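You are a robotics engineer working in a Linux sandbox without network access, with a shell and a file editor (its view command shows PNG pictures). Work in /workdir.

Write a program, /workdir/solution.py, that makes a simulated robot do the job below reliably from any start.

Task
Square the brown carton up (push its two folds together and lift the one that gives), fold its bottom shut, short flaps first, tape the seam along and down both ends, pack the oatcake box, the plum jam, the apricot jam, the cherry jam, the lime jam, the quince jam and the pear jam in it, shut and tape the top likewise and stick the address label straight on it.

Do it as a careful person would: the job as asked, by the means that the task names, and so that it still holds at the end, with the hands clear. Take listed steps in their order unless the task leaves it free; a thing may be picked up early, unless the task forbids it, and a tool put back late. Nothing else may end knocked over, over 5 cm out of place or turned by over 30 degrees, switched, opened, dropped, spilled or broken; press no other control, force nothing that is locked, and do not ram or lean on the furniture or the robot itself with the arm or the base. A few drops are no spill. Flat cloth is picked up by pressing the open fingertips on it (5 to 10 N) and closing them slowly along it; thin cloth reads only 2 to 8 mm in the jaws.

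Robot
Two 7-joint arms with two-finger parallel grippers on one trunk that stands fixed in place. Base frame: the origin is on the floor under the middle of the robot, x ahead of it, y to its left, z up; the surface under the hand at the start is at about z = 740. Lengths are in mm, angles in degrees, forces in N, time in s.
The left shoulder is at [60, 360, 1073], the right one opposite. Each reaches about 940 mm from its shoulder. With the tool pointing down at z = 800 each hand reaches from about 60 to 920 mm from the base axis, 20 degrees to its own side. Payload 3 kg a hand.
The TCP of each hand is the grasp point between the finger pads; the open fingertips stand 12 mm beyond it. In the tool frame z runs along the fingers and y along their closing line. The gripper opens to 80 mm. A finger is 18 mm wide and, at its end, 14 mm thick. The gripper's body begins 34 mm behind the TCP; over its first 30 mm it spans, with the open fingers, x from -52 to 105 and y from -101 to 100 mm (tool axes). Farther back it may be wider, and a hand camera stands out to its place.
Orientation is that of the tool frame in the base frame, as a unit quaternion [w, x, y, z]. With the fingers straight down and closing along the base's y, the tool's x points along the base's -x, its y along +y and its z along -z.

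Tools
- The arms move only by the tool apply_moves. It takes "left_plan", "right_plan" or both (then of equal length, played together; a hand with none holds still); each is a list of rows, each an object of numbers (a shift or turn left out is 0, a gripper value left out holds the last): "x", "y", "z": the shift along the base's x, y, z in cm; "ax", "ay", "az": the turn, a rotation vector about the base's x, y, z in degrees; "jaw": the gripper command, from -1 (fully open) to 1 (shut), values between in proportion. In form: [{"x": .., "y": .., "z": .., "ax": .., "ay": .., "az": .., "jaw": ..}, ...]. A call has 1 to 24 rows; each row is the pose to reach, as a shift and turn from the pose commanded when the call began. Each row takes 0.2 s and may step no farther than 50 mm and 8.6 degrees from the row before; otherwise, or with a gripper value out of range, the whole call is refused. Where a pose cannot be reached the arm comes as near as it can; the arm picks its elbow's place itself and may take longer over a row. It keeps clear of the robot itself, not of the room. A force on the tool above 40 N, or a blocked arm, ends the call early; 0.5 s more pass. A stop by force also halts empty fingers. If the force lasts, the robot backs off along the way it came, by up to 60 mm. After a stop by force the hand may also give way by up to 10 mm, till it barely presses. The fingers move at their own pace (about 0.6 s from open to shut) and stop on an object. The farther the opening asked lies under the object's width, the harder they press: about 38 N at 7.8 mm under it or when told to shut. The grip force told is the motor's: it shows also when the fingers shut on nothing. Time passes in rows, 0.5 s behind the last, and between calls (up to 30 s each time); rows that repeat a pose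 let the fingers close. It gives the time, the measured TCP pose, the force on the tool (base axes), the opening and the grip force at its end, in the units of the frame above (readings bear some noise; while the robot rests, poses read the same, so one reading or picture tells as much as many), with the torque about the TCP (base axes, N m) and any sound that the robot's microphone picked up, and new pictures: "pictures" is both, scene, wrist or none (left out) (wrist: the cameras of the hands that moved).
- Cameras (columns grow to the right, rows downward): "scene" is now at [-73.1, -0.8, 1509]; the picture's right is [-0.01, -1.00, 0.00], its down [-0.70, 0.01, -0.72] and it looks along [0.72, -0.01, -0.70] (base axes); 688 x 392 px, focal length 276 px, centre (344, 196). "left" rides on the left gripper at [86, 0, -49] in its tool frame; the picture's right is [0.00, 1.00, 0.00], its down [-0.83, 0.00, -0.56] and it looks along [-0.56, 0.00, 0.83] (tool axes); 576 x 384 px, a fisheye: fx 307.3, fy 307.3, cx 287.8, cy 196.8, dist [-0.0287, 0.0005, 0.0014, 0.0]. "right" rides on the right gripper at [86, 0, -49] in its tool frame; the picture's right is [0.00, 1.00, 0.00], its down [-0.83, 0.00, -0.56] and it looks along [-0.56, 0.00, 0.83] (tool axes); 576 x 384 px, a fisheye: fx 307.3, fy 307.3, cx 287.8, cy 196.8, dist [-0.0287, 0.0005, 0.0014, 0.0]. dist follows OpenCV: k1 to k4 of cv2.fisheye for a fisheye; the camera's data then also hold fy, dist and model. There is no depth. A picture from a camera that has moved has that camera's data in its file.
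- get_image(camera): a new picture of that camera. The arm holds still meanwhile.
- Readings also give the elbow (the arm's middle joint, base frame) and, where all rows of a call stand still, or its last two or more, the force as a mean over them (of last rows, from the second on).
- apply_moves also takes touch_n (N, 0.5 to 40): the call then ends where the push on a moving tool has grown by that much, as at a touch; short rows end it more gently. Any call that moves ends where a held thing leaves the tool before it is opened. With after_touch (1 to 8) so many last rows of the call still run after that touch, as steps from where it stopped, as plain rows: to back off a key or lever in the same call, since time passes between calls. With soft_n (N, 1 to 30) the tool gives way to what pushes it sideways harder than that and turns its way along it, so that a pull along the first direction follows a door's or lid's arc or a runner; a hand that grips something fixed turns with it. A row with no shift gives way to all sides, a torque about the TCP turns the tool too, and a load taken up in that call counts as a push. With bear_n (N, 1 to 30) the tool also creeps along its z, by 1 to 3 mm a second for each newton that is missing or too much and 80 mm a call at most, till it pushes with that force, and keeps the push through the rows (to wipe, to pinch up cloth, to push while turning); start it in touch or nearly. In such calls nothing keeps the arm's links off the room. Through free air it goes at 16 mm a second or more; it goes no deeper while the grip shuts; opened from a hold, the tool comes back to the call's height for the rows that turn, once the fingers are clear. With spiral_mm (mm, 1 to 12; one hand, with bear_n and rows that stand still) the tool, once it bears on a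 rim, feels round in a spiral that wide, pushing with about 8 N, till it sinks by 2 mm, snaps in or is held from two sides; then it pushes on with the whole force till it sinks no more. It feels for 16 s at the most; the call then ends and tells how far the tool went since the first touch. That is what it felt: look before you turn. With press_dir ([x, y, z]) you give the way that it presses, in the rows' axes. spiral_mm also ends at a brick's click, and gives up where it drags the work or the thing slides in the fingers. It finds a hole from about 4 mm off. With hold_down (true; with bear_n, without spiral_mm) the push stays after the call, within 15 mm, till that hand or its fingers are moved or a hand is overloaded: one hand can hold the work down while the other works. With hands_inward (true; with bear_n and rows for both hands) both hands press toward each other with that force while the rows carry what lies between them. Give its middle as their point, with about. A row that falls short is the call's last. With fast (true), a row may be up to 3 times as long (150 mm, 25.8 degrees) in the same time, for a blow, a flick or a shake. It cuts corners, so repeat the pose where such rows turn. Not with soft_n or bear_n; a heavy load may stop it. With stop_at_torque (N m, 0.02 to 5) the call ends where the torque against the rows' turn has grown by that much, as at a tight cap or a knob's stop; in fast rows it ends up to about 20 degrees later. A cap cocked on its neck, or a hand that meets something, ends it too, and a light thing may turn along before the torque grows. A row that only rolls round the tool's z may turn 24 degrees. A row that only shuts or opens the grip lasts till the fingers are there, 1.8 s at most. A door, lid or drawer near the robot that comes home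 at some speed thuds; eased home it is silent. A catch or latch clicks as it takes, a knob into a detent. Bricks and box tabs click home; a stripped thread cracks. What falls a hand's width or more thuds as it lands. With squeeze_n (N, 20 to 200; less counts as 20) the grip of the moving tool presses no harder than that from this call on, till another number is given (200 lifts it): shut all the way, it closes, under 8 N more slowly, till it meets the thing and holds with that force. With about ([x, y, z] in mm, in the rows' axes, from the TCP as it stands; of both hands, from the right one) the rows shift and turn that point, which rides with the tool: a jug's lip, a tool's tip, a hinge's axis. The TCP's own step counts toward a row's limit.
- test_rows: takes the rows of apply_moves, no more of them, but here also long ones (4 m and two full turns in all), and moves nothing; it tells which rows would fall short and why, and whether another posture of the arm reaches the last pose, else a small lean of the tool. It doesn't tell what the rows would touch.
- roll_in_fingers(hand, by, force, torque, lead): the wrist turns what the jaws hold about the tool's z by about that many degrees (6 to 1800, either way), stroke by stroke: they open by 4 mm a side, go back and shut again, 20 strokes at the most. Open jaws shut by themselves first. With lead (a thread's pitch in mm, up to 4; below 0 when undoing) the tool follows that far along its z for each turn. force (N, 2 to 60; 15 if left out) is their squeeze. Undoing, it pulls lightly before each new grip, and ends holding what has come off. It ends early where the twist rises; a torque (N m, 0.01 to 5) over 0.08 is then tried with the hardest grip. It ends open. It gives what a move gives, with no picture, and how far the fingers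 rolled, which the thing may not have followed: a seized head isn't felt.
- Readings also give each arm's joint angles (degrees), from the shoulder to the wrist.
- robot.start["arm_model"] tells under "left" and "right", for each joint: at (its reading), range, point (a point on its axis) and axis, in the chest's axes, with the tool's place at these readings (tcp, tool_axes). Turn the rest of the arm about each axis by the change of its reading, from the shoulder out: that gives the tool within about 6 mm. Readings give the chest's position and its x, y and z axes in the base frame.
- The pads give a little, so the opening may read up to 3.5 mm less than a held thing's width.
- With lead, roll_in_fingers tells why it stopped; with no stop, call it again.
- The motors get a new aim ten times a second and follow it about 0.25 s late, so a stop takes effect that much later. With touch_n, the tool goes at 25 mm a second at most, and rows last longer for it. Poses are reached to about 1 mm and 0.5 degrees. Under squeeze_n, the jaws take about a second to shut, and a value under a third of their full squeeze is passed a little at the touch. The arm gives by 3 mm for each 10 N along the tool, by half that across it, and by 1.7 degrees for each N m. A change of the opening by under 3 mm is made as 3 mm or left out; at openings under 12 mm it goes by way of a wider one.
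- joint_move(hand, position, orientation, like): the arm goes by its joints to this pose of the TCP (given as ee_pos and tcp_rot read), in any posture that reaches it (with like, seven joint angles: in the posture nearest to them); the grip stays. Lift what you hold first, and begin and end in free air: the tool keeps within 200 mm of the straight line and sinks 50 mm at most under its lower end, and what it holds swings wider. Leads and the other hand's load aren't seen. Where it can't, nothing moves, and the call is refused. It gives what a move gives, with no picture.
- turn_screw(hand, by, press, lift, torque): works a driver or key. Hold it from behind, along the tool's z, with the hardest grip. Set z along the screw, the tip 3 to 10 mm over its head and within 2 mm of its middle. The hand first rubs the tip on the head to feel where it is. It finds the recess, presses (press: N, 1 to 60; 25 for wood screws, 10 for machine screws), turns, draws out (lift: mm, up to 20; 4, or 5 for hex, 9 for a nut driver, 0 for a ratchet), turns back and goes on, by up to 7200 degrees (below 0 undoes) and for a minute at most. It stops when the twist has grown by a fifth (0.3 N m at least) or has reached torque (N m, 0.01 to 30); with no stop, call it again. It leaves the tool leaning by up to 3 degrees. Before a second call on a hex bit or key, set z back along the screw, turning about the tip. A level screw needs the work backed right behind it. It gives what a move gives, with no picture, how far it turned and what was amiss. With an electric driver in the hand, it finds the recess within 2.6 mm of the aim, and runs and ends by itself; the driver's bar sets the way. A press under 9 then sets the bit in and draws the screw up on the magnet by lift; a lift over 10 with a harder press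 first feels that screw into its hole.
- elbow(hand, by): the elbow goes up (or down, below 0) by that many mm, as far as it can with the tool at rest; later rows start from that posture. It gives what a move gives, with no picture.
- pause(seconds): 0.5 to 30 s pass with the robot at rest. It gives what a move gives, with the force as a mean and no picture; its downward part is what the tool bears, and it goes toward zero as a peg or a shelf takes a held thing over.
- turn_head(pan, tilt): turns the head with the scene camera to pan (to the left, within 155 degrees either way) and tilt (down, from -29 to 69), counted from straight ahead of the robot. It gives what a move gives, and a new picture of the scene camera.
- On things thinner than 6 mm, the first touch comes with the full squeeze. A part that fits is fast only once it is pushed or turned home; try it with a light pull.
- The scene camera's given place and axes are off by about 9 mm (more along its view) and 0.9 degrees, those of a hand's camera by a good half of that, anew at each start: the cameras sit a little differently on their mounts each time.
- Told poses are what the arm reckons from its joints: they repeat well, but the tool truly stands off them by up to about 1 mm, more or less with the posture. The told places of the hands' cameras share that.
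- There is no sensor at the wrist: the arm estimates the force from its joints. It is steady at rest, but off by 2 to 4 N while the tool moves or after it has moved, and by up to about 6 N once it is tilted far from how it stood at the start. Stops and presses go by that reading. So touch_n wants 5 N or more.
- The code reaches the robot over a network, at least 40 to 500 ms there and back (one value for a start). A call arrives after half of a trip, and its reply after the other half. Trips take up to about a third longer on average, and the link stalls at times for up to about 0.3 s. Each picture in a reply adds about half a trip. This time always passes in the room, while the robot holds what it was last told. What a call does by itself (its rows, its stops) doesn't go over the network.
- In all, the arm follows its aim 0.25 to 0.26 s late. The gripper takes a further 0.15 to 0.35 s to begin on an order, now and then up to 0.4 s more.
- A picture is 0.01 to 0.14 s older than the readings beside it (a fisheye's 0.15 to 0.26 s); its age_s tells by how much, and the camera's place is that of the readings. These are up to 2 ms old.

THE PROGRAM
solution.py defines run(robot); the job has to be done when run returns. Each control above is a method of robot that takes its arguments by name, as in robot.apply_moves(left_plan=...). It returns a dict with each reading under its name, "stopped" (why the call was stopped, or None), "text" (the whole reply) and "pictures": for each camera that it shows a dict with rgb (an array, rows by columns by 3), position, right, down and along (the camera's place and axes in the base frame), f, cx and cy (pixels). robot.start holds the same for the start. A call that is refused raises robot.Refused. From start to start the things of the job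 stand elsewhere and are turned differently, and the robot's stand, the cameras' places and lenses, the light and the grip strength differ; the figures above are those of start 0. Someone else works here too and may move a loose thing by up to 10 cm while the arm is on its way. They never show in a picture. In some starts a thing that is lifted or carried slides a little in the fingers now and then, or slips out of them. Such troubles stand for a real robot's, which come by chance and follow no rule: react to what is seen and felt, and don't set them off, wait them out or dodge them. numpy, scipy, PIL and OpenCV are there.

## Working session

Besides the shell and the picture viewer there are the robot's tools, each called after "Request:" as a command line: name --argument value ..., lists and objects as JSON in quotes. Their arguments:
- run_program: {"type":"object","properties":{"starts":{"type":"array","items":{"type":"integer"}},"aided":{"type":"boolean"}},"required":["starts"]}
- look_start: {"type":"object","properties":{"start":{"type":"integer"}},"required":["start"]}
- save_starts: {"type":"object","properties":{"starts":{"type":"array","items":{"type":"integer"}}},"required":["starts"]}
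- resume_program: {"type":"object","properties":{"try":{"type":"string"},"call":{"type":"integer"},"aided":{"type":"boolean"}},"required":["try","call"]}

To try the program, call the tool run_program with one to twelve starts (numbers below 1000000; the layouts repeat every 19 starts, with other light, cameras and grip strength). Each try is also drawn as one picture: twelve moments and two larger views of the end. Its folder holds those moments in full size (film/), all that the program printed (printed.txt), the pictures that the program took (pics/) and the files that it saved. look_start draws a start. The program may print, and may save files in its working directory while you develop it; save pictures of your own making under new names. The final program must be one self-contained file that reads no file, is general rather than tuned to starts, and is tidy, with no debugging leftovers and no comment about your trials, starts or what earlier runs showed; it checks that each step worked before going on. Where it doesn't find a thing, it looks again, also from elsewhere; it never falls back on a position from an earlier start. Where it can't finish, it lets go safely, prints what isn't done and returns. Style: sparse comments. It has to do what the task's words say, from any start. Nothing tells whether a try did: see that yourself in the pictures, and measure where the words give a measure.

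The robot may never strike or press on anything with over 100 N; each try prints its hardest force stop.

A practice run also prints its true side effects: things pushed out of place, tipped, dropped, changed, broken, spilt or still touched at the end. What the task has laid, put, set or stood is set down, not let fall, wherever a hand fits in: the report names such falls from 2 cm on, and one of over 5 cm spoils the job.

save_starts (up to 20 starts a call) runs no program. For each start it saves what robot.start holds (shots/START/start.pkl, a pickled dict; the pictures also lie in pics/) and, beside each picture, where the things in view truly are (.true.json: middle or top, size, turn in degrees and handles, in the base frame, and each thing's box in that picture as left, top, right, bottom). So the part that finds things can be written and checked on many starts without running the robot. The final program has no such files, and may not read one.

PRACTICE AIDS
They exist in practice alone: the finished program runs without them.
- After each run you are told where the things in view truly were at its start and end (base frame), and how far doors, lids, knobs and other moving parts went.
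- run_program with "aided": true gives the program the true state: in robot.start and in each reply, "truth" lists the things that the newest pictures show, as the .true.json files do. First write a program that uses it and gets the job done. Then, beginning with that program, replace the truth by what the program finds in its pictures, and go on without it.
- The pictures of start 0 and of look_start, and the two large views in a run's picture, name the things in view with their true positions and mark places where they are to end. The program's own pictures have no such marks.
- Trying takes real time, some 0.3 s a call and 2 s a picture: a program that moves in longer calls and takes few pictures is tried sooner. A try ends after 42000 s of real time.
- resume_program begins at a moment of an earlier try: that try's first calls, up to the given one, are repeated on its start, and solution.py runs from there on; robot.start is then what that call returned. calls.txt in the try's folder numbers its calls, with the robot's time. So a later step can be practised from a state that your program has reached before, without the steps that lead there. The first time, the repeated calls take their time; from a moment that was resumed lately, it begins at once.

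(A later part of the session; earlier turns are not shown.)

```bash
cd /workdir/dev; for f in lib0.py turn.py flap.py flap2.py flap3.py top.py; do echo "#### $f"; cat $f; done
```

```text
#### lib0.py
import numpy as np, cv2, time, json, os, sys
from scipy.spatial.transform import Rotation as Rot
np.set_printoptions(precision=1,suppress=True,linewidth=200)
HANDS=('left','right')
L,R_='left','right'
def A(*a): return np.array(a,float)
def norm(v): return float(np.linalg.norm(v))
def unit(v): v=np.asarray(v,float); return v/np.linalg.norm(v)
def rot(axis,deg):
    x,y,z=unit(axis); a=np.radians(deg); K=np.array([[0,-z,y],[z,0,-x],[-y,x,0]])
    return np.eye(3)+np.sin(a)*K+(1-np.cos(a))*K@K
def Rx(d): return rot((1,0,0),d)
def Ry(d): return rot((0,1,0),d)
def Rz(d): return rot((0,0,1),d)
def cs(d): return np.cos(np.radians(d))
def sn(d): return np.sin(np.radians(d))
DOWN=np.diag([-1.,1,-1])
def q2R(q): return Rot.from_quat([q[1],q[2],q[3],q[0]]).as_matrix()
def R2q(R): x,y,z,w=Rot.from_matrix(R).as_quat(); return [float(w),float(x),float(y),float(z)]
def rv(R): return np.degrees(Rot.from_matrix(R).as_rotvec())
def tool(z,x):
    z=unit(z); x=np.asarray(x,float); x=unit(x-z*(x@z)); return np.c_[x,np.cross(z,x),z]
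class Arm:
    def __init__(s,m,chest):
        s.at=A(*m['at']); s.lo,s.hi=np.array(m['range']).T; s.pt=np.array(m['point'])+chest
        s.ax=np.array([unit(a) for a in m['axis']]); s.tcp=A(*m['tcp'])+chest; s.R=Rot.from_matrix(np.array(m['tool_axes']).T).as_matrix()
    def fk(s,q):
        R=np.eye(3); t=np.zeros(3); P=[];X=[]
        for i in range(7):
            P.append(R@s.pt[i]+t); X.append(R@s.ax[i]); Q=rot(s.ax[i],q[i]-s.at[i])
            t=t+R@(s.pt[i]-Q@s.pt[i]); R=R@Q
        return R@s.tcp+t,R@s.R,np.array(P),np.array(X)
    def ik(s,p,R,q0,it=60,pull=0.03,margin=2):
        q=np.array(q0,float); mid=(s.lo+s.hi)/2; half=(s.hi-s.lo)/2
        for k in range(it):
            a,B,P,X=s.fk(q); e=np.r_[p-a,np.radians(rv(R@B.T))*300]
            if norm(e)<.3 and k>it/3: break
            J=np.r_[np.cross(X,a-P).T,X.T*300]*np.pi/180
            u=(q-mid)/half; g=-u**7*half*pull*(k<it*.6)
            free=np.ones(7)
            for _ in range(2):
                Jf=J*free; Ji=Jf.T@np.linalg.inv(Jf@Jf.T+.05*np.eye(6)); d=Ji@e+(g-Ji@(Jf@g))*free
                bad=((q+d>s.hi-margin)&(q>=s.hi-margin-1e-6))|((q+d<s.lo+margin)&(q<=s.lo+margin+1e-6))
                if not bad.any(): break
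                free[bad]=0
            d*=min(1,15/max(1e-9,abs(d).max())); q=np.clip(q+d,s.lo+margin,s.hi-margin)
        a,B,_,_=s.fk(q)
        return q,norm(np.r_[p-a,np.radians(rv(R@B.T))*300])
    def slack(s,q): return float(np.minimum(q-s.lo,s.hi-q).min())
class Bot:
    def __init__(s,robot):
        s.r=robot; s.strict=True; s.last=robot.start; s.cmd={}; s.sync()
        if 'arm_model' in robot.start: s.arm={h:Arm(robot.start['arm_model'][h],A(*robot.start['chest position'])) for h in HANDS}
    def meas(s,h): return np.array(s.last[h+'_ee_pos']),q2R(s.last[h+'_tcp_rot'])
    def q(s,h): return A(*s.last[h+'_joint angles'])
    def sync(s,hs=HANDS):
        for h in hs: s.cmd[h]=s.meas(h)
    def force(s,h): return np.array(s.last[h+'_contact_force'])
    def width(s,h): return s.last[h+'_gripper_width']
    def notes(s):
        return ' / '.join(l for l in s.last['text'].split('\n') if not l.startswith(('time_s','left_','right_','chest','head','truth','stops so far')) and 'joints allow' not in l)[:400]
    def path(s,paths,step=40,astep=7,jaw={},hold=0,**kw):
        cur={h:s.cmd[h] for h in paths}; rows={h:[] for h in paths}
        for i in range(len(next(iter(paths.values())))):
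            n=1
            for h in paths:
                p,R=paths[h][i][:2]
                n=max(n,int(np.ceil(norm(p-cur[h][0])/step)),int(np.ceil(norm(rv(R@cur[h][1].T))/astep)))
            for h in paths:
                p,R=paths[h][i][:2]; p0,R0=cur[h]; w=rv(R@R0.T)
                for k in range(1,n+1):
                    rows[h].append((p0+(p-p0)*k/n,Rot.from_rotvec(np.radians(w)*k/n).as_matrix()@R0))
                cur[h]=(np.array(p,float),R)
        for h in paths: rows[h]+=[rows[h][-1]]*hold
        N=len(next(iter(rows.values()))); i=0
        while i<N:
            m=min(N-i,20); args={}
            for h in paths:
                p0,R0=s.cmd[h]; Ls=[]
                for p,R in rows[h][i:i+m]:
                    d=(p-p0)/10; w=rv(R@R0.T)
                    row=dict(x=d[0],y=d[1],z=d[2],ax=w[0],ay=w[1],az=w[2])
                    if h in jaw: row['jaw']=jaw[h]
                    Ls.append({k:float(v) for k,v in row.items()})
                args[h+'_plan']=Ls
            k2=dict(kw)
            if i+m<N: k2.pop('pictures',None)
            s.last=s.r.apply_moves(**args,**k2)
            nt=s.notes()
            if nt.strip(' /') and not nt.endswith('as far along as the tool got'): print('  note:',nt)
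            if s.last['stopped']:
                s.sync(paths)
                if 'touch_n' not in kw and s.strict: s.show('STOP'); s.tr(); raise SystemExit
                return False
            for h in paths:
                s.cmd[h]=rows[h][i+m-1]
                e=s.meas(h)[0]-s.cmd[h][0]; a=norm(rv(s.meas(h)[1]@s.cmd[h][1].T))
                if 'bear_n' in kw or 'soft_n' in kw: s.sync([h])
                elif norm(e)>4+.7*norm(s.force(h)) or a>2+2*norm(s.last[h+'_wrist_torque']): print('  off',h,e,round(a,1),s.q(h)); s.sync([h])
            i+=m
        return True
    def go(s,h,p,R=None,jaw=None,**kw):
        return s.path({h:[(np.array(p,float),s.cmd[h][1] if R is None else R)]},jaw={} if jaw is None else {h:jaw},**kw)
    def by(s,h,d,**kw): return s.go(h,s.cmd[h][0]+A(*d),**kw)
    def go2(s,pl,Rl,pr,Rr,**kw):
        return s.path({'left':[(np.array(pl,float),Rl)],'right':[(np.array(pr,float),Rr)]},**kw)
    def jm(s,h,p,R,like=None):
        s.last=s.r.joint_move(hand=h,position=[float(v) for v in p],orientation=R2q(R),**({} if like is None else {'like':[float(v) for v in like]})); s.sync([h])
    def jaw(s,h,j,n=1,**kw):
        s.last=s.r.apply_moves(**{k+'_plan':[{'jaw':j}]*n for k in ([h] if isinstance(h,str) else h)},**kw)
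    def pic(s,c):
        r=s.r.get_image(camera=c); s.truth=r.get('truth'); return r['pictures'][c]
    def show(s,tag=''):
        L=s.last
        print(tag,'t',L['time_s'],*[f"| {h[0]} {A(*L[h+'_ee_pos'])} F{A(*L[h+'_contact_force'])} w{L[h+'_gripper_width']}" for h in HANDS])
    def tr(s,*keys,cam='scene'):
        s.pic(cam); out=[]
        for t in s.truth or []:
            n=t['name'].replace('brown carton','C')
            if any(k in n for k in keys) or not keys and n[0]=='C':
                if 'now' in t: out.append(''.join(w[0] if w!='back' else 'k' for w in n.split()[1:])+f"={t['now']:.1f}")
                elif 'centre' in t: out.append(f"{n} {[int(v) for v in t['centre']]} y{t['yaw']:.0f} t{t['tilt']}")
        print('   T:',' '.join(sorted(out)))
CAM=A(86,0,-49); CAMR=np.array([[0,1,0],[-.8275,0,-.5614],[-.5614,0,.8275]]).T
def campose(pos,target,down):
    z=unit(A(*target)-A(*pos)); d=A(*down); d=unit(d-z*(d@z)); r=np.cross(d,z)
    R=np.c_[r,d,z]@CAMR.T
    R=Rot.from_matrix(R).as_matrix()
    return A(*pos)-R@CAM,R
#### turn.py
def grips(c,a,off,half,t=25,a0=-65):
    out=[]
    for s in (1,-1):
        R=Ry(a+a0)@tool((0,-s*cs(t),-sn(t)),(0,0,1))
        out+=[c+Ry(a)@A(off[0],s*half,off[1])-R@A(9,0,12),R]
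    return out
#### flap.py
def jw(w): return float(np.clip(1-w/40,-1,1))
def finger(R,n,side,w):
    k=-R.T@n
    return A(9*np.clip(k[0]*8,-1,1),side*(w/2+7)+7*np.clip(k[1]*8,-1,1),12)
def touch(piv,d,phi,r,R,side=0,w=0):
    e=d*sn(phi)+A(0,0,cs(phi)); n=-d*cs(phi)+A(0,0,sn(phi))
    return piv+e*r+n*2-R@finger(R,n,side,w),R
def rows(b,W,hold=0,**kw):
    # W: hand -> list of (p,R,width)
    N=len(next(iter(W.values()))); W={h:v+[v[-1]]*hold for h,v in W.items()}
    for i in range(0,N+hold,24):
        args={}
        for h in W:
            p0,R0=b.cmd[h]
            args[h+'_plan']=[dict(zip(('x','y','z','ax','ay','az','jaw'),map(float,[*(p-p0)/10,*rv(R@R0.T),jw(w)]))) for p,R,w in W[h][i:i+24]]
        b.last=b.r.apply_moves(**args,**kw)
        if b.last['stopped']: print('  note:',b.notes()); b.show('STOP'); b.tr(); raise SystemExit
        for h in W: b.cmd[h]=W[h][i:i+24][-1][:2]
    return True

T=20
def endR(s,ro,t=T): return Ry(-ro)@tool((0,-s*cs(t),-sn(t)),(0,0,1))
def span(I,al,r):
    ro=al
    for _ in range(4):
        o=2+11.5*abs(sn(al-ro)); d=A(87-r*sn(al)+o*cs(al),r*cs(al)+o*sn(al))-I
        w=np.sqrt(d@d-11.5**2); ro=np.degrees(np.arctan2(d[1],d[0])-np.arctan2(11.5,w))
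    return w-14,ro
def corner(R,w): return R@A(-9,-np.sign(R[0,1])*(w/2+14),12)

def ocorner(R,w): return R@A(-9,np.sign(R[0,1])*w/2,12)
def seam(b):
    b.pic('scene')
    T={t['name'][13:]:t for t in b.truth if t['name'].startswith('brown carton ')}
    t=T['inside']; return A(*t['top'][:2])


def shut(b,c,zp):
    S={L:1,R_:-1}; P={}; xi=22
    for h,s in S.items():
        R=endR(s,30); piv=A(c[0],c[1]+s*122,zp); d=A(0,-s,0); sd=-np.sign(R[0,1])
        P[h]=[touch(piv,d,f,r,R,sd,80) for f,r in zip((0,10,20,30,40,50,60,70,80,90,97),(60,57,53,48,42,36,31,28,26,25,25))]
        for p,_ in P[h]: p[0]=c[0]+xi-corner(R,80)[0]
        P[h].append((P[h][-1][0]-A(0,s*2,9),R))
    b.path({h:[(P[h][0][0]+A(0,s*70,100),P[h][0][1]),(P[h][0][0]+A(0,s*30,0),P[h][0][1])] for h,s in S.items()},jaw={L:-1,R_:-1})
    b.path(P,step=6,hold=2); b.show('97'); b.tr()
    I={h:b.cmd[h][0]+corner(b.cmd[h][1],80) for h in S}
    W={h:[] for h in S}
    for al in (0,5,10,15,20,25,30,35,40,46,53,60):
        w,ro=span(A(xi,-8),al,52-al*.22)
        for h,s in S.items():
            R=endR(s,ro); prev=W[h][-1][:2] if W[h] else b.cmd[h]
            W[h]+=[(*prev,w),(I[h]-corner(R,w),R,w)]
    rows(b,W,hold=2); b.show(al); b.tr()
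    def two(i,o):
        d=o-i; w=np.hypot(d[0],d[2])-14; R=endR(1,np.degrees(np.arctan2(d[2],d[0])))
        return i-corner(R,w),R,w
    def off(h):
        p,R=b.meas(h); b.go(h,p+A(0,0,7),R,step=4); b.show('lifted'); b.by(h,(0,S[h]*45,5),step=12)
    off(L); b.tr()
    y=I[L][1]; i1=A(c[0]-32,y,zp+4-11); O=i1+80*A(cs(33),0,sn(33))
    p,R,w=two(i1,O); b.go(L,p+A(0,45,40),R,jaw=jw(w),hold=1); b.go(L,p+A(0,0,30)); b.go(L,p,step=5,hold=2); b.show('stepped'); b.tr()
    off(R_); b.by(R_,(0,-20,80)); b.show('right off'); b.tr()
    rows(b,{L:[two(i1,i1+80*A(cs(a),0,sn(a))) for a in np.linspace(33,2,12)]},hold=2); b.show('flat'); b.tr()
    o1=i1+80*A(cs(2),0,sn(2))
    i2=o1-A(42,0,0); up=A(0,0,15)
    rows(b,{L:[two(i1+(up+A(0,0,6))*k/3,o1) for k in (1,2,3)]+[two(i1+up+A(i2[0]-i1[0],0,3)*k/9,o1) for k in range(1,10)]},hold=2)
    rows(b,{L:[two(i2+up*k/5,o1) for k in (3,2,1,0)]},hold=2); b.show('narrow'); b.tr()
    c=seam(b); zp+=4; b.go(R_,A(c[0]-110,c[1]-150,zp+150),DOWN,jaw=1)
    piv=A(c[0]-87,c[1]-20,zp)
    P=[touch(piv,A(1,0,0),a,72-a*.2,DOWN) for a in range(0,91,5)]
    b.go(R_,P[0][0]+A(-20,0,50)); b.go(R_,P[0][0]+A(-20,0,0)); b.path({R_:P+[(P[-1][0]-A(0,0,7),DOWN)]},step=8,hold=2); b.show('front'); b.tr()
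    i3=o1-A(93,0,0)
    rows(b,{L:[two(i2+up*k/5,o1) for k in (1,2,3)]+[two(i2+up*.6+(i3-i2)*k/10,o1) for k in range(1,11)]},hold=2)
    rows(b,{L:[two(i3+up*k/5,o1) for k in (2,1,0)]},hold=2); b.show('wide')
    b.by(R_,(0,0,100)); b.tr(); b.show()
#### flap2.py
S={L:1,R_:-1}
def sideR(s,t=12): return tool((0,-s*sn(t),-cs(t)),(-1,0,0))
def crossR(s,t=28): return tool((0,-s*sn(t),-cs(t)),(0,s,0))
def shorts(b,c,zp,last):
    P={}
    F=np.linspace(0,last,16)
    for h,s in S.items():
        R=sideR(s); piv=A(c[0]+10,c[1]+s*122,zp)
        P[h]=[touch(piv,A(0,-s,0),f,np.interp(f,(0,45,90,135),(58,52,36,28)),R,-s,80) for f in F]
    b.path({h:[(P[h][0][0]+A(0,s*40,90),P[h][0][1]),(P[h][0][0]+A(0,s*20,0),P[h][0][1])] for h,s in S.items()},jaw={L:-1,R_:-1})
    b.path(P,step=12,hold=1); b.show(last); b.tr()
    b.path({h:[P[h][i] for i in (14,12,10,8)]+[(P[h][8][0]+A(0,s*40,110),P[h][0][1])] for h,s in S.items()},step=25); b.tr()
def longs(b,c,zp,F,w=56,f0=0):
    P={}
    for h,s in S.items():
        R=crossR(s); piv=A(c[0]+s*87,c[1]+s*6,zp); side=-np.sign(R[0,1])*s
        P[h]=[touch(piv,A(-s,0,0),f,62,R,side,w) for f in range(0,91,5)]
    k=f0//5
    fly(b,{h:(A(c[0],c[1]+s*200,zp+170),P[h][k][1]) for h,s in S.items()})
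    b.path({h:[(P[h][k][0]+A(s*8,s*20,60),P[h][k][1]),(P[h][k][0]+A(s*8,0,0),P[h][k][1])] for h,s in S.items()},jaw={h:jw(w) for h in S})
    for f in F:
        b.path({h:P[h][k:f//5+1] for h in S},step=8,hold=2); k=f//5+1; b.show(f); b.tr()
def takeover(b,c,w=56,w2=24):
    b.by(R_,(0,-70,-2),step=15); b.show('right aside')
    p,R=b.cmd[L]; xf=p[0]-w/2
    rows(b,{L:[(A(xf+v/2,p[1]+(w-v),p[2]),R,v) for v in np.linspace(w,w2,8)]},hold=2)
    p=b.cmd[L][0]; b.go(L,A(c[0],p[1],p[2]),step=6,hold=1); b.show('over'); b.tr()
    b.by(R_,(0,-60,100)); b.show('held'); b.tr()
def seam(b):
    b.pic('scene')
    T={t['name'][13:]:t for t in b.truth if t['name'].startswith('brown carton')}
    if 'inside' in T: return A(*T['inside']['top'][:2])
    for k,d in (('left wall',(0,-122)),('right wall',(0,122)),('',(87,0)),('back wall',(-87,0))):
        if k in T: return A(*T[k]['centre'][:2])+d
    for k,d in (('front bottom flap',(87,0)),('back bottom flap',(-87,0))):
        if k in T: return A(*T[k]['pivot'][:2])+d
YAW={L:-53,R_:57}
def split(h,R):
    a=np.cross(A(0,0,-1),R[:,2]); t=a/max(norm(a),1e-9)*np.degrees(np.arctan2(norm(a),-R[2,2]))
    x=(Rot.from_rotvec(np.radians(-t)).as_matrix()@R)[:,0]; y=np.degrees(np.arctan2(-x[1],-x[0]))
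    return np.r_[t[:2],(y-YAW[h]+180)%360-180+YAW[h]]
def join(v): return Rot.from_rotvec(np.radians([v[0],v[1],0])).as_matrix()@Rz(v[2])@DOWN
def fly(b,T,**kw):
    V={h:(split(h,b.cmd[h][1]),split(h,T[h][1])) for h in T}
    n=max(1,max(int(np.ceil(max(1.15*norm(V[h][1]-V[h][0])/7,norm(T[h][0]-b.cmd[h][0])/40))) for h in T))
    return b.path({h:[(b.cmd[h][0]+(T[h][0]-b.cmd[h][0])*k/n,join(V[h][0]+(V[h][1]-V[h][0])*k/n)) for k in range(1,n+1)] for h in T},astep=8.3,step=48,**kw)
#### flap3.py
XI=29
class End:
    """A hand that reaches in over one end of the carton, its fingers astride one long flap."""
    def __init__(s,b,h,e,c,zp): s.b,s.h,s.e,s.s=b,h,e,S[h]; s.o=A(c[0],c[1],zp)
    def R(s,ro): return endR(s.s,s.e*ro)
    def tip(s,R,w): return R@A(-9,-s.e*np.sign(R[0,1])*(w/2+14),12)
    def at(s,i,y,ro,w):
        R=s.R(ro); return s.o+A(s.e*i[0],s.s*y,i[1])-s.tip(R,w),R,w
    def two(s,i,o,y=95):
        d=A(*o)-A(*i); return s.at(i,y,np.degrees(np.arctan2(d[1],d[0])),norm(d)-14)
    def short(s):
        return [s.at((XI,32),140,15,80),s.at((XI,30),97,15,80),s.at((XI,0),96,15,80),s.at((XI,-11),95,15,80)]
    def pinch(s):
        out=[s.at((XI,-11),95,ro,80) for ro in (18,22,26,30,34)]
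        for al in (0,5,10,15,20,25,30,35,40,46,52,58,64):
            w,ro=span(A(XI,-8),al,58-al*.22); out+=[(*out[-1][:2],w),s.at((XI,-11),95,ro,w)]
        return out
    def on(s,al,r): return A(87-r*sn(al)+2*cs(al),4+r*cs(al)+2*sn(al))
    def finish(s,zi):
        K=[((22,-10),s.on(62,35)),((20,zi),s.on(60,38)),((-5,zi),s.on(60,46)),((-28,zi),s.on(62,52)),((-30,zi),s.on(90,52))]
        out=[]
        for (i0,o0),(i1,o1),n in zip(K,K[1:],(4,6,6,8)):
            out+=[s.two(A(*i0)+(A(*i1)-i0)*k/n,o0+(o1-o0)*k/n) for k in range(1,n+1)]
        return out
    def glide(s,i0,o0,i1,o1,n): return [s.two(A(*i0)+(A(*i1)-i0)*k/n,A(*o0)+(A(*o1)-o0)*k/n) for k in range(1,n+1)]
def state(b,tag):
    b.show(tag); c=seam(b)
    print('    ',c,[(''.join(w[0] if w!='back' else 'k' for w in t['name'].split()[2:]),t['now']) for t in b.truth if 'now' in t],[t['yaw'] for t in b.truth if t['name']=='brown carton'])
def shut3(b,c,zp):
    shorts(b,c,zp,105); c=seam(b)
    E={L:End(b,L,-1,c,zp),R_:End(b,R_,1,c,zp)}; l,r=E[L],E[R_]
    P={h:E[h].short() for h in S}
    b.path({h:[(P[h][0][0]+A(0,s*60,140),P[h][0][1]),(P[h][0][0]+A(0,s*20,0),P[h][0][1])] for h,s in S.items()},jaw={L:-1,R_:-1})
    b.path(P,step=8,hold=2); state(b,'short')
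    W={h:E[h].pinch() for h in S}; print([round(w[2]) for w in W[L]])
    rows(b,W,hold=2); state(b,'pinch')
    rows(b,{h:W[h][-2:-15:-2] for h in S},hold=2); state(b,'back')
    b.path({h:[(b.cmd[h][0]+A(0,0,8),b.cmd[h][1]),(b.cmd[h][0]+A(0,s*45,12),b.cmd[h][1]),(b.cmd[h][0]+A(0,s*90,90),b.cmd[h][1])] for h,s in S.items()},step=12); state(b,'out')
#### top.py
def shorts2(b,c,zp,first,last):
    P={}
    for h,s in S.items():
        R=sideR(s); piv=A(c[0]+10,c[1]+s*122,zp); d=A(0,-s,0)
        P[h]=[touch(piv,d,f,np.interp(f,(0,45,90,135),(58,52,36,28)),R,-s,80) for f in np.linspace(0,last,16)]
        p0=P[h][0][0]
        P[h]=[(p0+A(0,s*(85*sn(-f)+5*min(1,-f/20)),85*(cs(f)-1)),R) for f in np.arange(first,0,8)]+P[h]
    fly(b,{h:(P[h][0][0]+A(0,s*30,130),P[h][0][1]) for h,s in S.items()},jaw={L:-1,R_:-1})
    b.path({h:[(P[h][0][0]+A(0,s*15,0),P[h][0][1])] for h,s in S.items()})
    b.path(P,step=12,hold=1); state(b,last)
    b.path({h:[P[h][i] for i in (-2,-4,-6,-8)]+[(P[h][-8][0]+A(0,s*40,110),P[h][0][1])] for h,s in S.items()},step=25); state(b,'rest')
def shut4(b,zp,first):
    c=seam(b); shorts2(b,c,zp,first,105); c=seam(b)
    E={L:End(b,L,-1,c,zp),R_:End(b,R_,1,c,zp)}
    P={h:E[h].short() for h in S}
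    fly(b,{h:(P[h][0][0]+A(0,s*60,140),P[h][0][1]) for h,s in S.items()},jaw={L:-1,R_:-1})
    b.path({h:[(P[h][0][0]+A(0,s*20,0),P[h][0][1])] for h,s in S.items()})
    b.path(P,step=8,hold=2); state(b,'short')
    W={h:E[h].pinch() for h in S}
    rows(b,W,hold=2); state(b,'pinch')
    rows(b,{h:W[h][-2:-15:-2] for h in S},hold=2); state(b,'back'); b.sync()
    b.path({h:[(b.cmd[h][0]+A(0,0,22),b.cmd[h][1])] for h,s in S.items()},step=6); state(b,'up')
    b.path({h:[(b.cmd[h][0]+A(0,s*45,5),b.cmd[h][1]),(b.cmd[h][0]+A(0,s*90,90),b.cmd[h][1])] for h,s in S.items()},step=15); state(b,'out')
    c=seam(b); longs(b,c,zp+4,(90,),f0=0)
    b.path({h:[(b.cmd[h][0]+A(s*8,0,22),b.cmd[h][1]),(b.cmd[h][0]+A(s*28,0,50),b.cmd[h][1]),(b.cmd[h][0]+A(s*30,s*20,80),b.cmd[h][1])] for h,s in S.items()},step=10)
    b.by(R_,(0,-150,60)); state(b,'free'); c=seam(b)
    hold(b,c,zp+4,70); state(b,'held')
def rep(b,tag,pics=()):
    p,R=b.meas(R_); print(tag,'roller',p+R@ROLLER,'F',b.force(R_),'w',b.width(R_),'L',b.force(L),b.q(R_).round())
def tape(b,top):
    c=seam(b); fetch(b,(745,-404,769),10)
    G=lambda y,z,r:gun((c[0],c[1]+y,top+z),r)
    b.go(R_,A(640,-300,1100))
    b.jm(R_,*G(-160,70,5),like=(61,4,-42,139,-156,53,-4)); rep(b,'ready')
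    b.go(R_,*G(-160,-55,8)); b.go(R_,*G(-142,-55,8),step=8,hold=2); rep(b,'near')
    b.go(R_,*G(-132,-55,8),step=3,hold=2); rep(b,'wall')
    b.go(R_,*G(-132,-6,8),step=8)
    b.path({R_:[G(-135,4,8),G(-134,11,8),G(-128,15,8),G(-114,15,8),G(-112,11.5,8)]},step=4,hold=2); rep(b,'round')
    b.go(R_,*G(-10,11.5,8),step=8,hold=2); rep(b,-10)
    b.by(L,(0,0,12),step=4); b.path({L:[(b.cmd[L][0]+A(0,30,40),crossR(1)),(A(630,260,top+150),crossR(1,20)),(A(600,400,top+300),crossR(1,10))]},jaw={L:-1})
    b.path({R_:[G(30,11,-25),G(100,10,-66),G(118,10,-66)]},step=8,astep=4,hold=2); rep(b,118)
    R=crossR(1,10); p=A(c[0],c[1]-45,top)-R@A(9,0,12)
    b.go(L,A(646,10,top+300),R); b.go(L,p+A(0,0,200)); b.go(L,p+A(0,0,20),step=25); b.go(L,p-A(0,0,6),step=5,hold=2); rep(b,'held')
    b.path({R_:[G(124+12*sn(a),12*cs(a),-66) for a in (0,20,45,70,90)]+[G(130,-6,-66)]},step=4,hold=2); rep(b,'round')
    b.go(R_,*G(130,-57,-66),step=6,hold=2); rep(b,'down')
    b.go(R_,*G(130,-57,-36),astep=3,hold=2); rep(b,'cut')
    b.go(R_,*G(170,-57,-45),step=8)
    b.by(L,(0,0,120)); b.go(L,A(640,0,top+300)); b.go(L,A(600,430,top+320))
    b.go(R_,*G(170,100,-30)); b.go(R_,*G(-250,100,0)); state(b,'away')
    putgun(b,(745,-404,769),10); b.tr('gun')
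```

```bash
cd /workdir/dev; for f in tape.py flip.py pack.py e1.py lib.py data.py lay.py sheet.py; do echo "#### $f"; cat $f; done
```

```text
#### tape.py
def hold(b,c,zp,y=60):
    R=crossR(1)
    def at(al,r):
        x=87-r*sn(al)+2*cs(al); z=zp+r*cs(al)+2*sn(al)
        return A(c[0],c[1]+y,z)-R@A(9,0,12),R,2*x
    W=[at(al,67) for al in range(45,91,5)]
    b.go(L,W[0][0]+A(0,0,40),R,jaw=-1); b.go(L,W[0][0]+A(0,0,8))
    p,R,w=W[-1]; rows(b,{L:W+[(p-A(0,0,2),R,w),(p-A(0,0,4),R,w)]},hold=2)
GUN0=tool((1,0,0),(0,0,1)); ROLLER=A(-183,-31,0)
def gun(p,rho): R=Rx(rho)@GUN0; return A(*p)-R@ROLLER,R
def fetch(b,hp,yaw):
    R=Rz(yaw)@DOWN; p=A(*hp)+50*A(cs(yaw),sn(yaw),0)
    fly(b,{R_:(p+A(-30,0,170),R)},jaw={R_:-.4}); b.go(R_,p+A(0,0,50)); b.go(R_,p,step=15)
    b.jaw(R_,1,n=2,squeeze_n=200); b.show('grip')
    b.by(R_,(0,0,40),step=10); b.by(R_,(-60,0,160)); b.show('lifted')
#### flip.py
def flipgrip(c,a,half,t,sg=1):
    # a: 0 = cameras down, 180 = cameras up; t: pitch of the tool in its own frame (+ = wrist toward the camera's side)
    out=[]
    for s in (1,-1):
        R=Ry(sg*(a-180))@tool((0,-s*cs(t),-sn(t)),(0,0,1))
        k=9*np.sign(t)
        out+=[c+Ry(sg*(a-180))@A(0,s*half,k)-R@A(k,0,12),R]
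    return out
def putgun(b,hp,yaw):
    R=Rz(yaw)@DOWN; p=A(*hp)+50*A(cs(yaw),sn(yaw),0)
    b.jm(R_,p+A(-60,0,200),R,like=(7,20,4,100,0,60,12)); b.go(R_,p+A(0,0,50)); b.go(R_,p+A(0,0,12),step=15); b.go(R_,p,step=3,hold=2); b.show('down')
    b.jaw(R_,-.4); b.by(R_,(0,0,50),step=20); b.by(R_,(-80,0,150))
def flip(b,c,to):
    def G(c,a,half,t):
        g=flipgrip(A(*c),a,half,t); return {L:(g[0],g[1]),R_:(g[2],g[3])}
    def run(P,**kw): b.path({h:[p[h] for p in P] for h in S},**kw)
    x,y=c
    fly(b,G((x,y,1040),180,200,25),jaw={L:-.8,R_:-.8})
    run([G((x,y,1040),a,200,t) for a,t in ((135,10),(90,0),(45,-6),(0,-12))])
    run([G((x,y,960),0,145,-12),G((x,y,864),0,140,-12)],step=30); b.show('around')
    run([G((x,y,864),0,126,-12)],step=5); b.show('near')
    run([G((x,y,864),0,115,-12)],step=3,hold=2); b.show('grip')
    run([G((x,y,920),0,115,-12)],step=12); b.show('up')
    run([G((x,y,920),a,115,t) for a,t in ((20,-6),(40,-.01),(60,-.01),(90,-.01))],astep=6); b.show('90'); b.tr()
    run([G((*to,920),a,115,t) for a,t in ((120,.01),(140,.01),(160,8),(180,18))],astep=6); b.show('180'); b.tr()
    run([G((*to,820),180,115,20)],step=20); run([G((*to,805),180,115,20)],step=4,hold=2); b.show('down')
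    run([G((*to,805),180,135,20)],step=4); run([G((*to,830),180,160,20),G((*to,1000),180,200,30)]); state(b,'off')
#### pack.py
def inner(piv,d,phi,r,R,side,w):
    # finger on the inner face; d points outward, phi counts outward
    return touch(piv,d,phi,r,R,side,w)
def spread(b,c,zs,short=115,lng=45):
    P={}
    for h,s in S.items():
        R=crossR(s,8); piv=A(c[0],c[1]+s*122,zs)
        P[h]=[touch(piv,A(0,s,0),f,np.interp(f,(0,30,90),(68,66,62)),R) for f in np.linspace(0,short,18)]
    fly(b,{h:(P[h][0][0]+A(0,-s*12,110),P[h][0][1]) for h,s in S.items()},jaw={L:-.5,R_:-.5})
    b.path({h:[(P[h][0][0]+A(0,-s*12,0),P[h][0][1])] for h,s in S.items()},step=25)
    b.path(P,step=12,hold=1); state(b,'short')
    b.path({h:[P[h][i] for i in (15,13,11,9,7)]+[(P[h][7][0]+A(0,0,90),P[h][0][1])] for h,s in S.items()},step=25); state(b,'rest')
    w=30
    for h,s in S.items():
        R=crossR(s); piv=A(c[0]+s*87,c[1]+s*6,zs+4); side=np.sign(R[0,1])*s
        P[h]=[touch(piv,A(s,0,0),f,68,R,side,w) for f in np.linspace(0,lng,10)]
    fly(b,{h:(P[h][0][0]+A(-s*10,s*30,80),P[h][0][1]) for h,s in S.items()},jaw={h:jw(w) for h in S})
    b.path({h:[(P[h][0][0]+A(-s*10,0,0),P[h][0][1])] for h,s in S.items()},step=20)
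    b.path(P,step=8,hold=1); state(b,'long')
    b.path({h:[P[h][i] for i in (6,3,0)]+[(P[h][0][0]+A(0,s*30,80),P[h][0][1]),(P[h][0][0]+A(0,s*220,140),P[h][0][1])] for h,s in S.items()},step=25); state(b,'rest')
def put(b,h,src,yaw0,top,c,xo,yo,yaw,pitch,tilt,floor,height,open_w,half):
    R0=Rz(yaw0)@Ry(pitch)@DOWN; p=A(src[0],src[1],top-3)
    fly(b,{h:(A(p[0],p[1],1020),R0)},jaw={h:-1}); b.go(h,p+A(0,0,30)); b.go(h,p,step=15)
    b.jaw(h,1,n=2,squeeze_n=20); w=b.width(h)
    b.go(h,p+A(0,0,30),step=15); b.go(h,A(p[0],p[1],1030))
    T=Rx(tilt); R=T@Rz(yaw)@Ry(pitch)@DOWN
    q=A(c[0]+xo,c[1]+yo,floor+half*abs(sn(tilt)))+T@A(0,0,height-3)
    fly(b,{h:(A(q[0],q[1],1030),R)}); b.go(h,q+A(0,0,60)); b.go(h,q+A(0,0,12),step=16,hold=2); f=b.force(h)
    b.go(h,q+A(0,0,1),step=4,hold=2); print('w',w,'F',f,b.force(h),b.q(h).round())
    b.jaw(h,jw(w+7),n=2); b.by(h,(0,0,30),step=12); b.go(h,A(q[0],q[1],1030)); b.by(h,(0,S[h]*200,0))
    b.pic('scene')
def pack(b):
    c=seam(b); T={t['name']:t for t in b.truth}
    t=T['oatcake box']; y=(t['yaw']+90)%180-90
    put(b,L,t['centre'],y,800,c,28,0,0,0,0,744,60,0,20); state(b,'oat')
    for h,names in ((L,('plum','apricot','cherry')),(R_,('lime','quince','pear'))):
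        s=S[h]
        for n,(xo,yaw,pitch) in zip(names,((55,0,-12),(-55,-s*180,-12),(0,0,12))):
            c=seam(b); t={t['name']:t for t in b.truth}[n+' jam']
            put(b,h,t['centre'],0,804,c,xo,s*76,yaw,pitch,s*10,748,64,0,25)
    state(b,'done'); b.by(L,(0,-150,40)); b.pic('left')
#### e1.py
def lab(b,tag):
    b.pic('right'); t=[t for t in b.truth if t['name']=='address label']
    print(tag,b.meas(L)[0],'F',b.force(L),'w',b.width(L),t and [t[0][k] for k in ('centre','yaw','tilt','foot_top_z')],b.q(L).round(),b.notes())
def labR(p,yaw=0): return Rz(yaw)@tool((cs(p),0,-sn(p)),(0,1,0))
def run(robot):
    b=Bot(robot); b.by(L,(0,0,120))
    fly(b,{R_:campose((770,60,900),(810,295,825),(0,0,1))})
    R=labR(45); p=A(798.5,295,828)
    fly(b,{L:(p-R[:,2]*60+A(0,0,100),R)},jaw={L:jw(40)}); b.go(L,p+A(-40,0,0)); b.go(L,p,step=8,hold=1); lab(b,'at')
    b.jaw(L,1,n=2,squeeze_n=20); lab(b,'shut')
    b.go(L,p+A(-10,0,10),step=4,hold=1); lab(b,'10')
    b.go(L,p+A(-40,0,130),step=15,hold=1); lab(b,'130')
    fly(b,{R_:campose((760,-200,900),(680,40,860),(0,0,1))})
    R=labR(45,-92); e=A(680,-25,845); u=A(cs(88),sn(88),0)
    fly(b,{L:(e+u*65+A(0,0,130),R)}); lab(b,'over')
    for d,z in ((65,92),(72,80),(88,55),(100,32),(104,21)):
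        b.go(L,e+u*d+A(0,0,z),step=5,hold=1); lab(b,z)
    b.jaw(L,jw(12),n=2); lab(b,'open')
    b.by(L,u*30,step=5,hold=1); lab(b,'back')
    b.by(L,(0,30,60),step=15,hold=1); lab(b,'away')
#### lib.py
import glob
for _f in sorted(glob.glob('/workdir/src/p[0-9]_*.py')): exec(compile(open(_f).read(),_f,'exec'))
from data import *
import pickle,time,os
np.set_printoptions(precision=1,suppress=True,linewidth=220)
def save(im,f='/workdir/v/a.png'): Image.fromarray(np.uint8(im)).save(f)
def trueframes(T):
    o={}
    for n,t in T.items():
        if n.endswith(' jam') or n=='oatcake box': o[n]=Frame(*t['centre'][:2],t['yaw'])
        elif n=='address label': o[n]=Frame(*t['centre'][:2],t['yaw']+90)
        elif n=='blue tape gun': o[n]=Frame(*t['handles'][0][:2],t['yaw']).moved(50,0)
        elif n=='brown carton': o[n]=Frame(*t['centre'][:2],t['yaw']+90).moved(0,-85)
    return o
def err(f,t,period=360): return 'None' if f is None else str(vec(*t.local(f.origin)[:2],wrap(f.yaw-t.yaw,period)))
#### data.py
import json,sys,glob,numpy as np,cv2
from PIL import Image
def log(run): return [json.loads(l) for l in open(f'/workdir/runs/{run}/log.jsonl')]
def pics(run,tag=None):
    out=[]
    for r in log(run):
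        if r['call']=='get_image' and (tag is None or r['tag'].startswith(tag)):
            p=dict(r['pic']); p['rgb']=np.array(Image.open(f"/workdir/runs/{run}/{r['file']}").convert('RGB')); p['rec']=r; p['hand']=r['camera']
            p['truth']={t['name']:t for t in r.get('truth') or []}
            for k in ('position','right','down','along'): p[k]=np.array(p[k],float)
            out.append(p)
    return out
#### lay.py
import json,glob,pickle,numpy as np
def truth(k):
    T={}
    for f in glob.glob(f'/workdir/shots/{k}/pics/*.true.json'):
        d=json.load(open(f))
        for v in d.values():
            if isinstance(v,list):
                for t in v:
                    if isinstance(t,dict): T[t['name']]=t
    return T
if __name__=='__main__':
  for k in range(19):
    T=truth(k); S=pickle.load(open(f'/workdir/shots/{k}/start.pkl','rb'))
    def f(n,z=False):
        t=T.get(n)
        if not t: return '-'
        c=t.get('centre') or t.get('top'); return '%d,%d'%(c[0],c[1])+('/%d'%t['yaw'] if 'yaw' in t and z else '')
    print(k,'in',f('brown carton inside',1),'lw',f('brown carton left wall'),'|',*[f(n+' jam') for n in ('plum','apricot','cherry','lime','quince','pear')],'oat',f('oatcake box',1),'lab',f('address label',1),'gun',f('blue tape gun',1),'post',f('carton leaflet',1),'gh',f('gherkin jar'),'z',T['plum jam']['foot_top_z'] if 'plum jam' in T else '')
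  print(set(n for k in range(19) for n in truth(k)))
  for k in (0,1,5,9):
    S=pickle.load(open(f'/workdir/shots/{k}/start.pkl','rb')); print([S[x] for x in ('left_ee_pos','right_ee_pos','left_tcp_rot','chest position','head pan, tilt')],{c:{a:p[a] for a in ('f','cx','cy')} for c,p in S['pictures'].items()}, S['pictures']['left'].keys())
#### sheet.py
import sys
from PIL import Image,ImageDraw
# sheet.py cols scale files...
cols=int(sys.argv[1]); sc=float(sys.argv[2]); ims=[]
for f in sys.argv[3:]:
    f,*c=f.split('@'); f=sorted(__import__('glob').glob(f))[-1]; a=Image.open(f).convert('RGB')
    if c: a=a.crop(tuple(map(int,c[0].split(','))))
    a=a.resize((int(a.width*sc),int(a.height*sc)),Image.LANCZOS); ImageDraw.Draw(a).text((3,3),f.split('/')[-1],fill=(255,255,0)); ims.append(a)
w=max(a.width for a in ims);h=max(a.height for a in ims)
W=Image.new('RGB',(w*min(cols,len(ims)),h*((len(ims)+cols-1)//cols)))
for i,a in enumerate(ims): W.paste(a,((i%cols)*w,(i//cols)*h))
W.save('/workdir/v/a.png')
```

```bash
cd /workdir; python3 dev/lay.py 2>&1 | head -20; ls runs | tail -30; ls start0/pics; cat dev/cam.py; nproc
```

```text
0 in 675,70/-90 lw 720,105 | 765,368 563,234 625,432 599,-341 593,-466 690,-287 oat 719,250/57 lab 845,295/-90 gun 834,-371/10 post - gh - z [740.0, 804.0]
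1 in 661,50/-90 lw 706,85 | 760,281 591,350 689,275 620,-370 569,-447 690,-287 oat 757,382/-108 lab 845,295/-90 gun - post - gh - z [740.0, 804.0]
2 in 675,70/-90 lw 720,105 | 598,283 742,327 753,247 595,-256 587,-429 690,-287 oat 702,441/43 lab 845,295/-90 gun - post - gh - z [740.0, 804.0]
3 in 644,77/-90 lw 688,112 | 791,431 599,344 680,261 598,-289 630,-397 684,-254 oat 792,325/31 lab 940,268/-81 gun - post - gh - z [740.0, 804.0]
4 in 675,120/-90 lw - | 640,406 551,382 608,544 584,-193 609,-327 786,-193 oat 757,282/-168 lab 825,400/-84 gun - post - gh - z [740.0, 804.0]
5 in 558,540/-50 lw 570,595 | 411,362 291,507 255,766 709,136 807,29 735,278 oat 323,628/107 lab 444,736/-50 gun - post - gh - z [740.0, 804.0]
6 in 675,70/-90 lw 720,105 | 603,416 761,245 673,249 611,-329 556,-448 690,-287 oat 779,420/-142 lab 845,295/-90 gun - post - gh - z [740.0, 804.0]
7 in 661,62/-92 lw 707,96 | 617,341 612,468 640,241 604,-287 634,-403 792,-257 oat 751,294/87 lab 892,294/-61 gun - post - gh - z [740.0, 804.0]
8 in 675,170/-90 lw 720,205 | 703,516 584,451 720,356 598,-366 588,-277 690,-187 oat 715,450/-6 lab 845,395/-90 gun - post - gh - z [740.0, 804.0]
9 in 675,70/-90 lw 720,105 | 613,284 559,390 690,257 605,-287 577,-427 690,-287 oat 659,442/43 lab 845,295/-90 gun - post - gh - z [740.0, 804.0]
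10 in 675,70/-90 lw 720,105 | 817,415 722,248 639,424 567,-307 597,-423 690,-287 oat 591,286/-71 lab 845,295/-90 gun - post - gh - z [740.0, 804.0]
11 in 665,195/-93 lw - | 776,540 664,530 787,362 650,-210 644,-322 732,-204 oat 666,417/-14 lab 931,382/-84 gun - post - gh - z [740.0, 804.0]
12 in 675,70/-90 lw 720,105 | 901,144 560,375 750,246 560,-296 558,-387 690,-287 oat 806,414/142 lab 845,295/-90 gun - post - gh - z [740.0, 804.0]
13 in 624,156/-67 lw 651,206 | 716,401 744,552 951,234 592,-159 584,-284 756,-166 oat 619,498/0 lab 877,376/-98 gun - post - gh - z [740.0, 804.0]
14 in 643,123/-92 lw - | 598,420 602,526 663,308 613,-225 582,-362 702,-201 oat 723,428/-12 lab 865,324/-95 gun 856,-295/4 post - gh - z [740.0, 804.0]
15 in 652,97/-78 lw 688,140 | 661,293 664,400 781,303 650,-226 674,-336 736,-227 oat 783,423/158 lab 941,284/-77 gun - post - gh - z [740.0, 804.0]
16 in 675,70/-90 lw 720,105 | 680,443 567,257 910,162 558,-276 556,-380 618,-466 oat 676,333/-54 lab 845,295/-90 gun - post - gh - z [740.0, 804.0]
17 in 629,118/-85 lw 670,157 | 614,305 632,418 704,311 598,-223 613,-435 715,-196 oat 713,482/71 lab 908,235/-86 gun - post - gh - z [740.0, 804.0]
18 in 665,70/-82 lw 705,111 | 741,314 816,455 610,269 604,-282 587,-358 683,-286 oat 593,427/117 lab 849,312/-93 gun - post - gh - z [740.0, 804.0]
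{'brown carton left bottom flap', 'brown carton left wall', 'address label', 'apricot jam', 'brown carton', 'brown carton right bottom flap', 'brown carton back wall', 'plum jam', 'brown carton left top flap', 'pear jam', 'lime jam', 'oatcake box', 'brown carton front top flap', 'cherry jam', 'blue tape gun', 'label feeder', 'brown carton front bottom flap', 'brown carton inside', 'quince jam', 'brown carton back bottom flap', 'brown carton back top flap'}
037_start0
038_start0
039_start0
040_start0
041_start0
042_start0
043_start0
044_start0
045_start0
046_start0
047_start0
048_start0
049_start0
050_start0
051_start0
052_start0
053_start0
054_start0
055_start0
056_start0
057_start0
058_start0
059_start0
060_start0
061_start0
062_start0
063_start0
065_start0
065_start11
065_start13
000_left.json
000_left.png
000_right.json
000_right.png
000_scene.json
000_scene.png
import numpy as np, cv2, json
from PIL import Image
def load(f):
    d=json.load(open(f.replace('.png','.json'))); d['rgb']=np.array(Image.open(f).convert('RGB'))
    for k in ('position','right','down','along'): d[k]=np.array(d[k],float)
    return d
def proj(c,P):
    Q=(np.asarray(P,float)-c['position'])@np.c_[c['right'],c['down'],c['along']]
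    if c.get('model')=='fisheye':
        r=np.hypot(Q[...,0],Q[...,1])+1e-9; t=np.arctan2(r,Q[...,2]); k=c['dist']
        s=t*(1+k[0]*t**2+k[1]*t**4+k[2]*t**6+k[3]*t**8)/r
    else: s=1/np.maximum(Q[...,2],1e-6)
    return np.stack([c['cx']+c['f']*s*Q[...,0],c['cy']+c.get('fy',c['f'])*s*Q[...,1]],-1)
def ray(c,uv):
    uv=np.asarray(uv,float); x=(uv[...,0]-c['cx'])/c['f']; y=(uv[...,1]-c['cy'])/c.get('fy',c['f']); z=np.ones_like(x)
    if c.get('model')=='fisheye':
        d=np.hypot(x,y)+1e-9; t=d.copy(); k=c['dist']
        for _ in range(8): t=d/(1+k[0]*t**2+k[1]*t**4+k[2]*t**6+k[3]*t**8)
        x,y,z=x*np.sin(t)/d,y*np.sin(t)/d,np.cos(t)
    v=np.stack([x,y,z],-1)@np.array([c['right'],c['down'],c['along']]); return v/np.linalg.norm(v,axis=-1,keepdims=True)
def onz(c,uv,z):
    v=ray(c,uv); return c['position']+v*((z-c['position'][2])/v[...,2])[...,None]
def ortho(c,o,u,v,w,h,s=1,grid=0):
    a,b=np.meshgrid(np.arange(int(w*s))/s,np.arange(int(h*s))/s)
    P=np.array(o,float)+a[...,None]*np.array(u,float)+b[...,None]*np.array(v,float)
    m=proj(c,P).astype(np.float32); im=cv2.remap(c['rgb'],m[...,0],m[...,1],cv2.INTER_CUBIC)
    if grid:
        iu=int(np.argmax(np.abs(u))); iv=int(np.argmax(np.abs(v)))
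        for k in range(0,int(w),grid):
            im[:,int(k*s)]=im[:,int(k*s)]//2+100; cv2.putText(im,str(int(o[iu]+k*u[iu])),(int(k*s)+1,10),0,.35,(255,255,0))
        for k in range(0,int(h),grid):
            im[int(k*s)]=im[int(k*s)]//2+100; cv2.putText(im,str(int(o[iv]+k*v[iv])),(0,int(k*s)+10),0,.35,(255,255,0))
    return im
def save(im,f='/workdir/v/a.png'): Image.fromarray(im).save(f)
def gam(im,g=.6): return (255*(im/255.)**g).astype(np.uint8)
2
```

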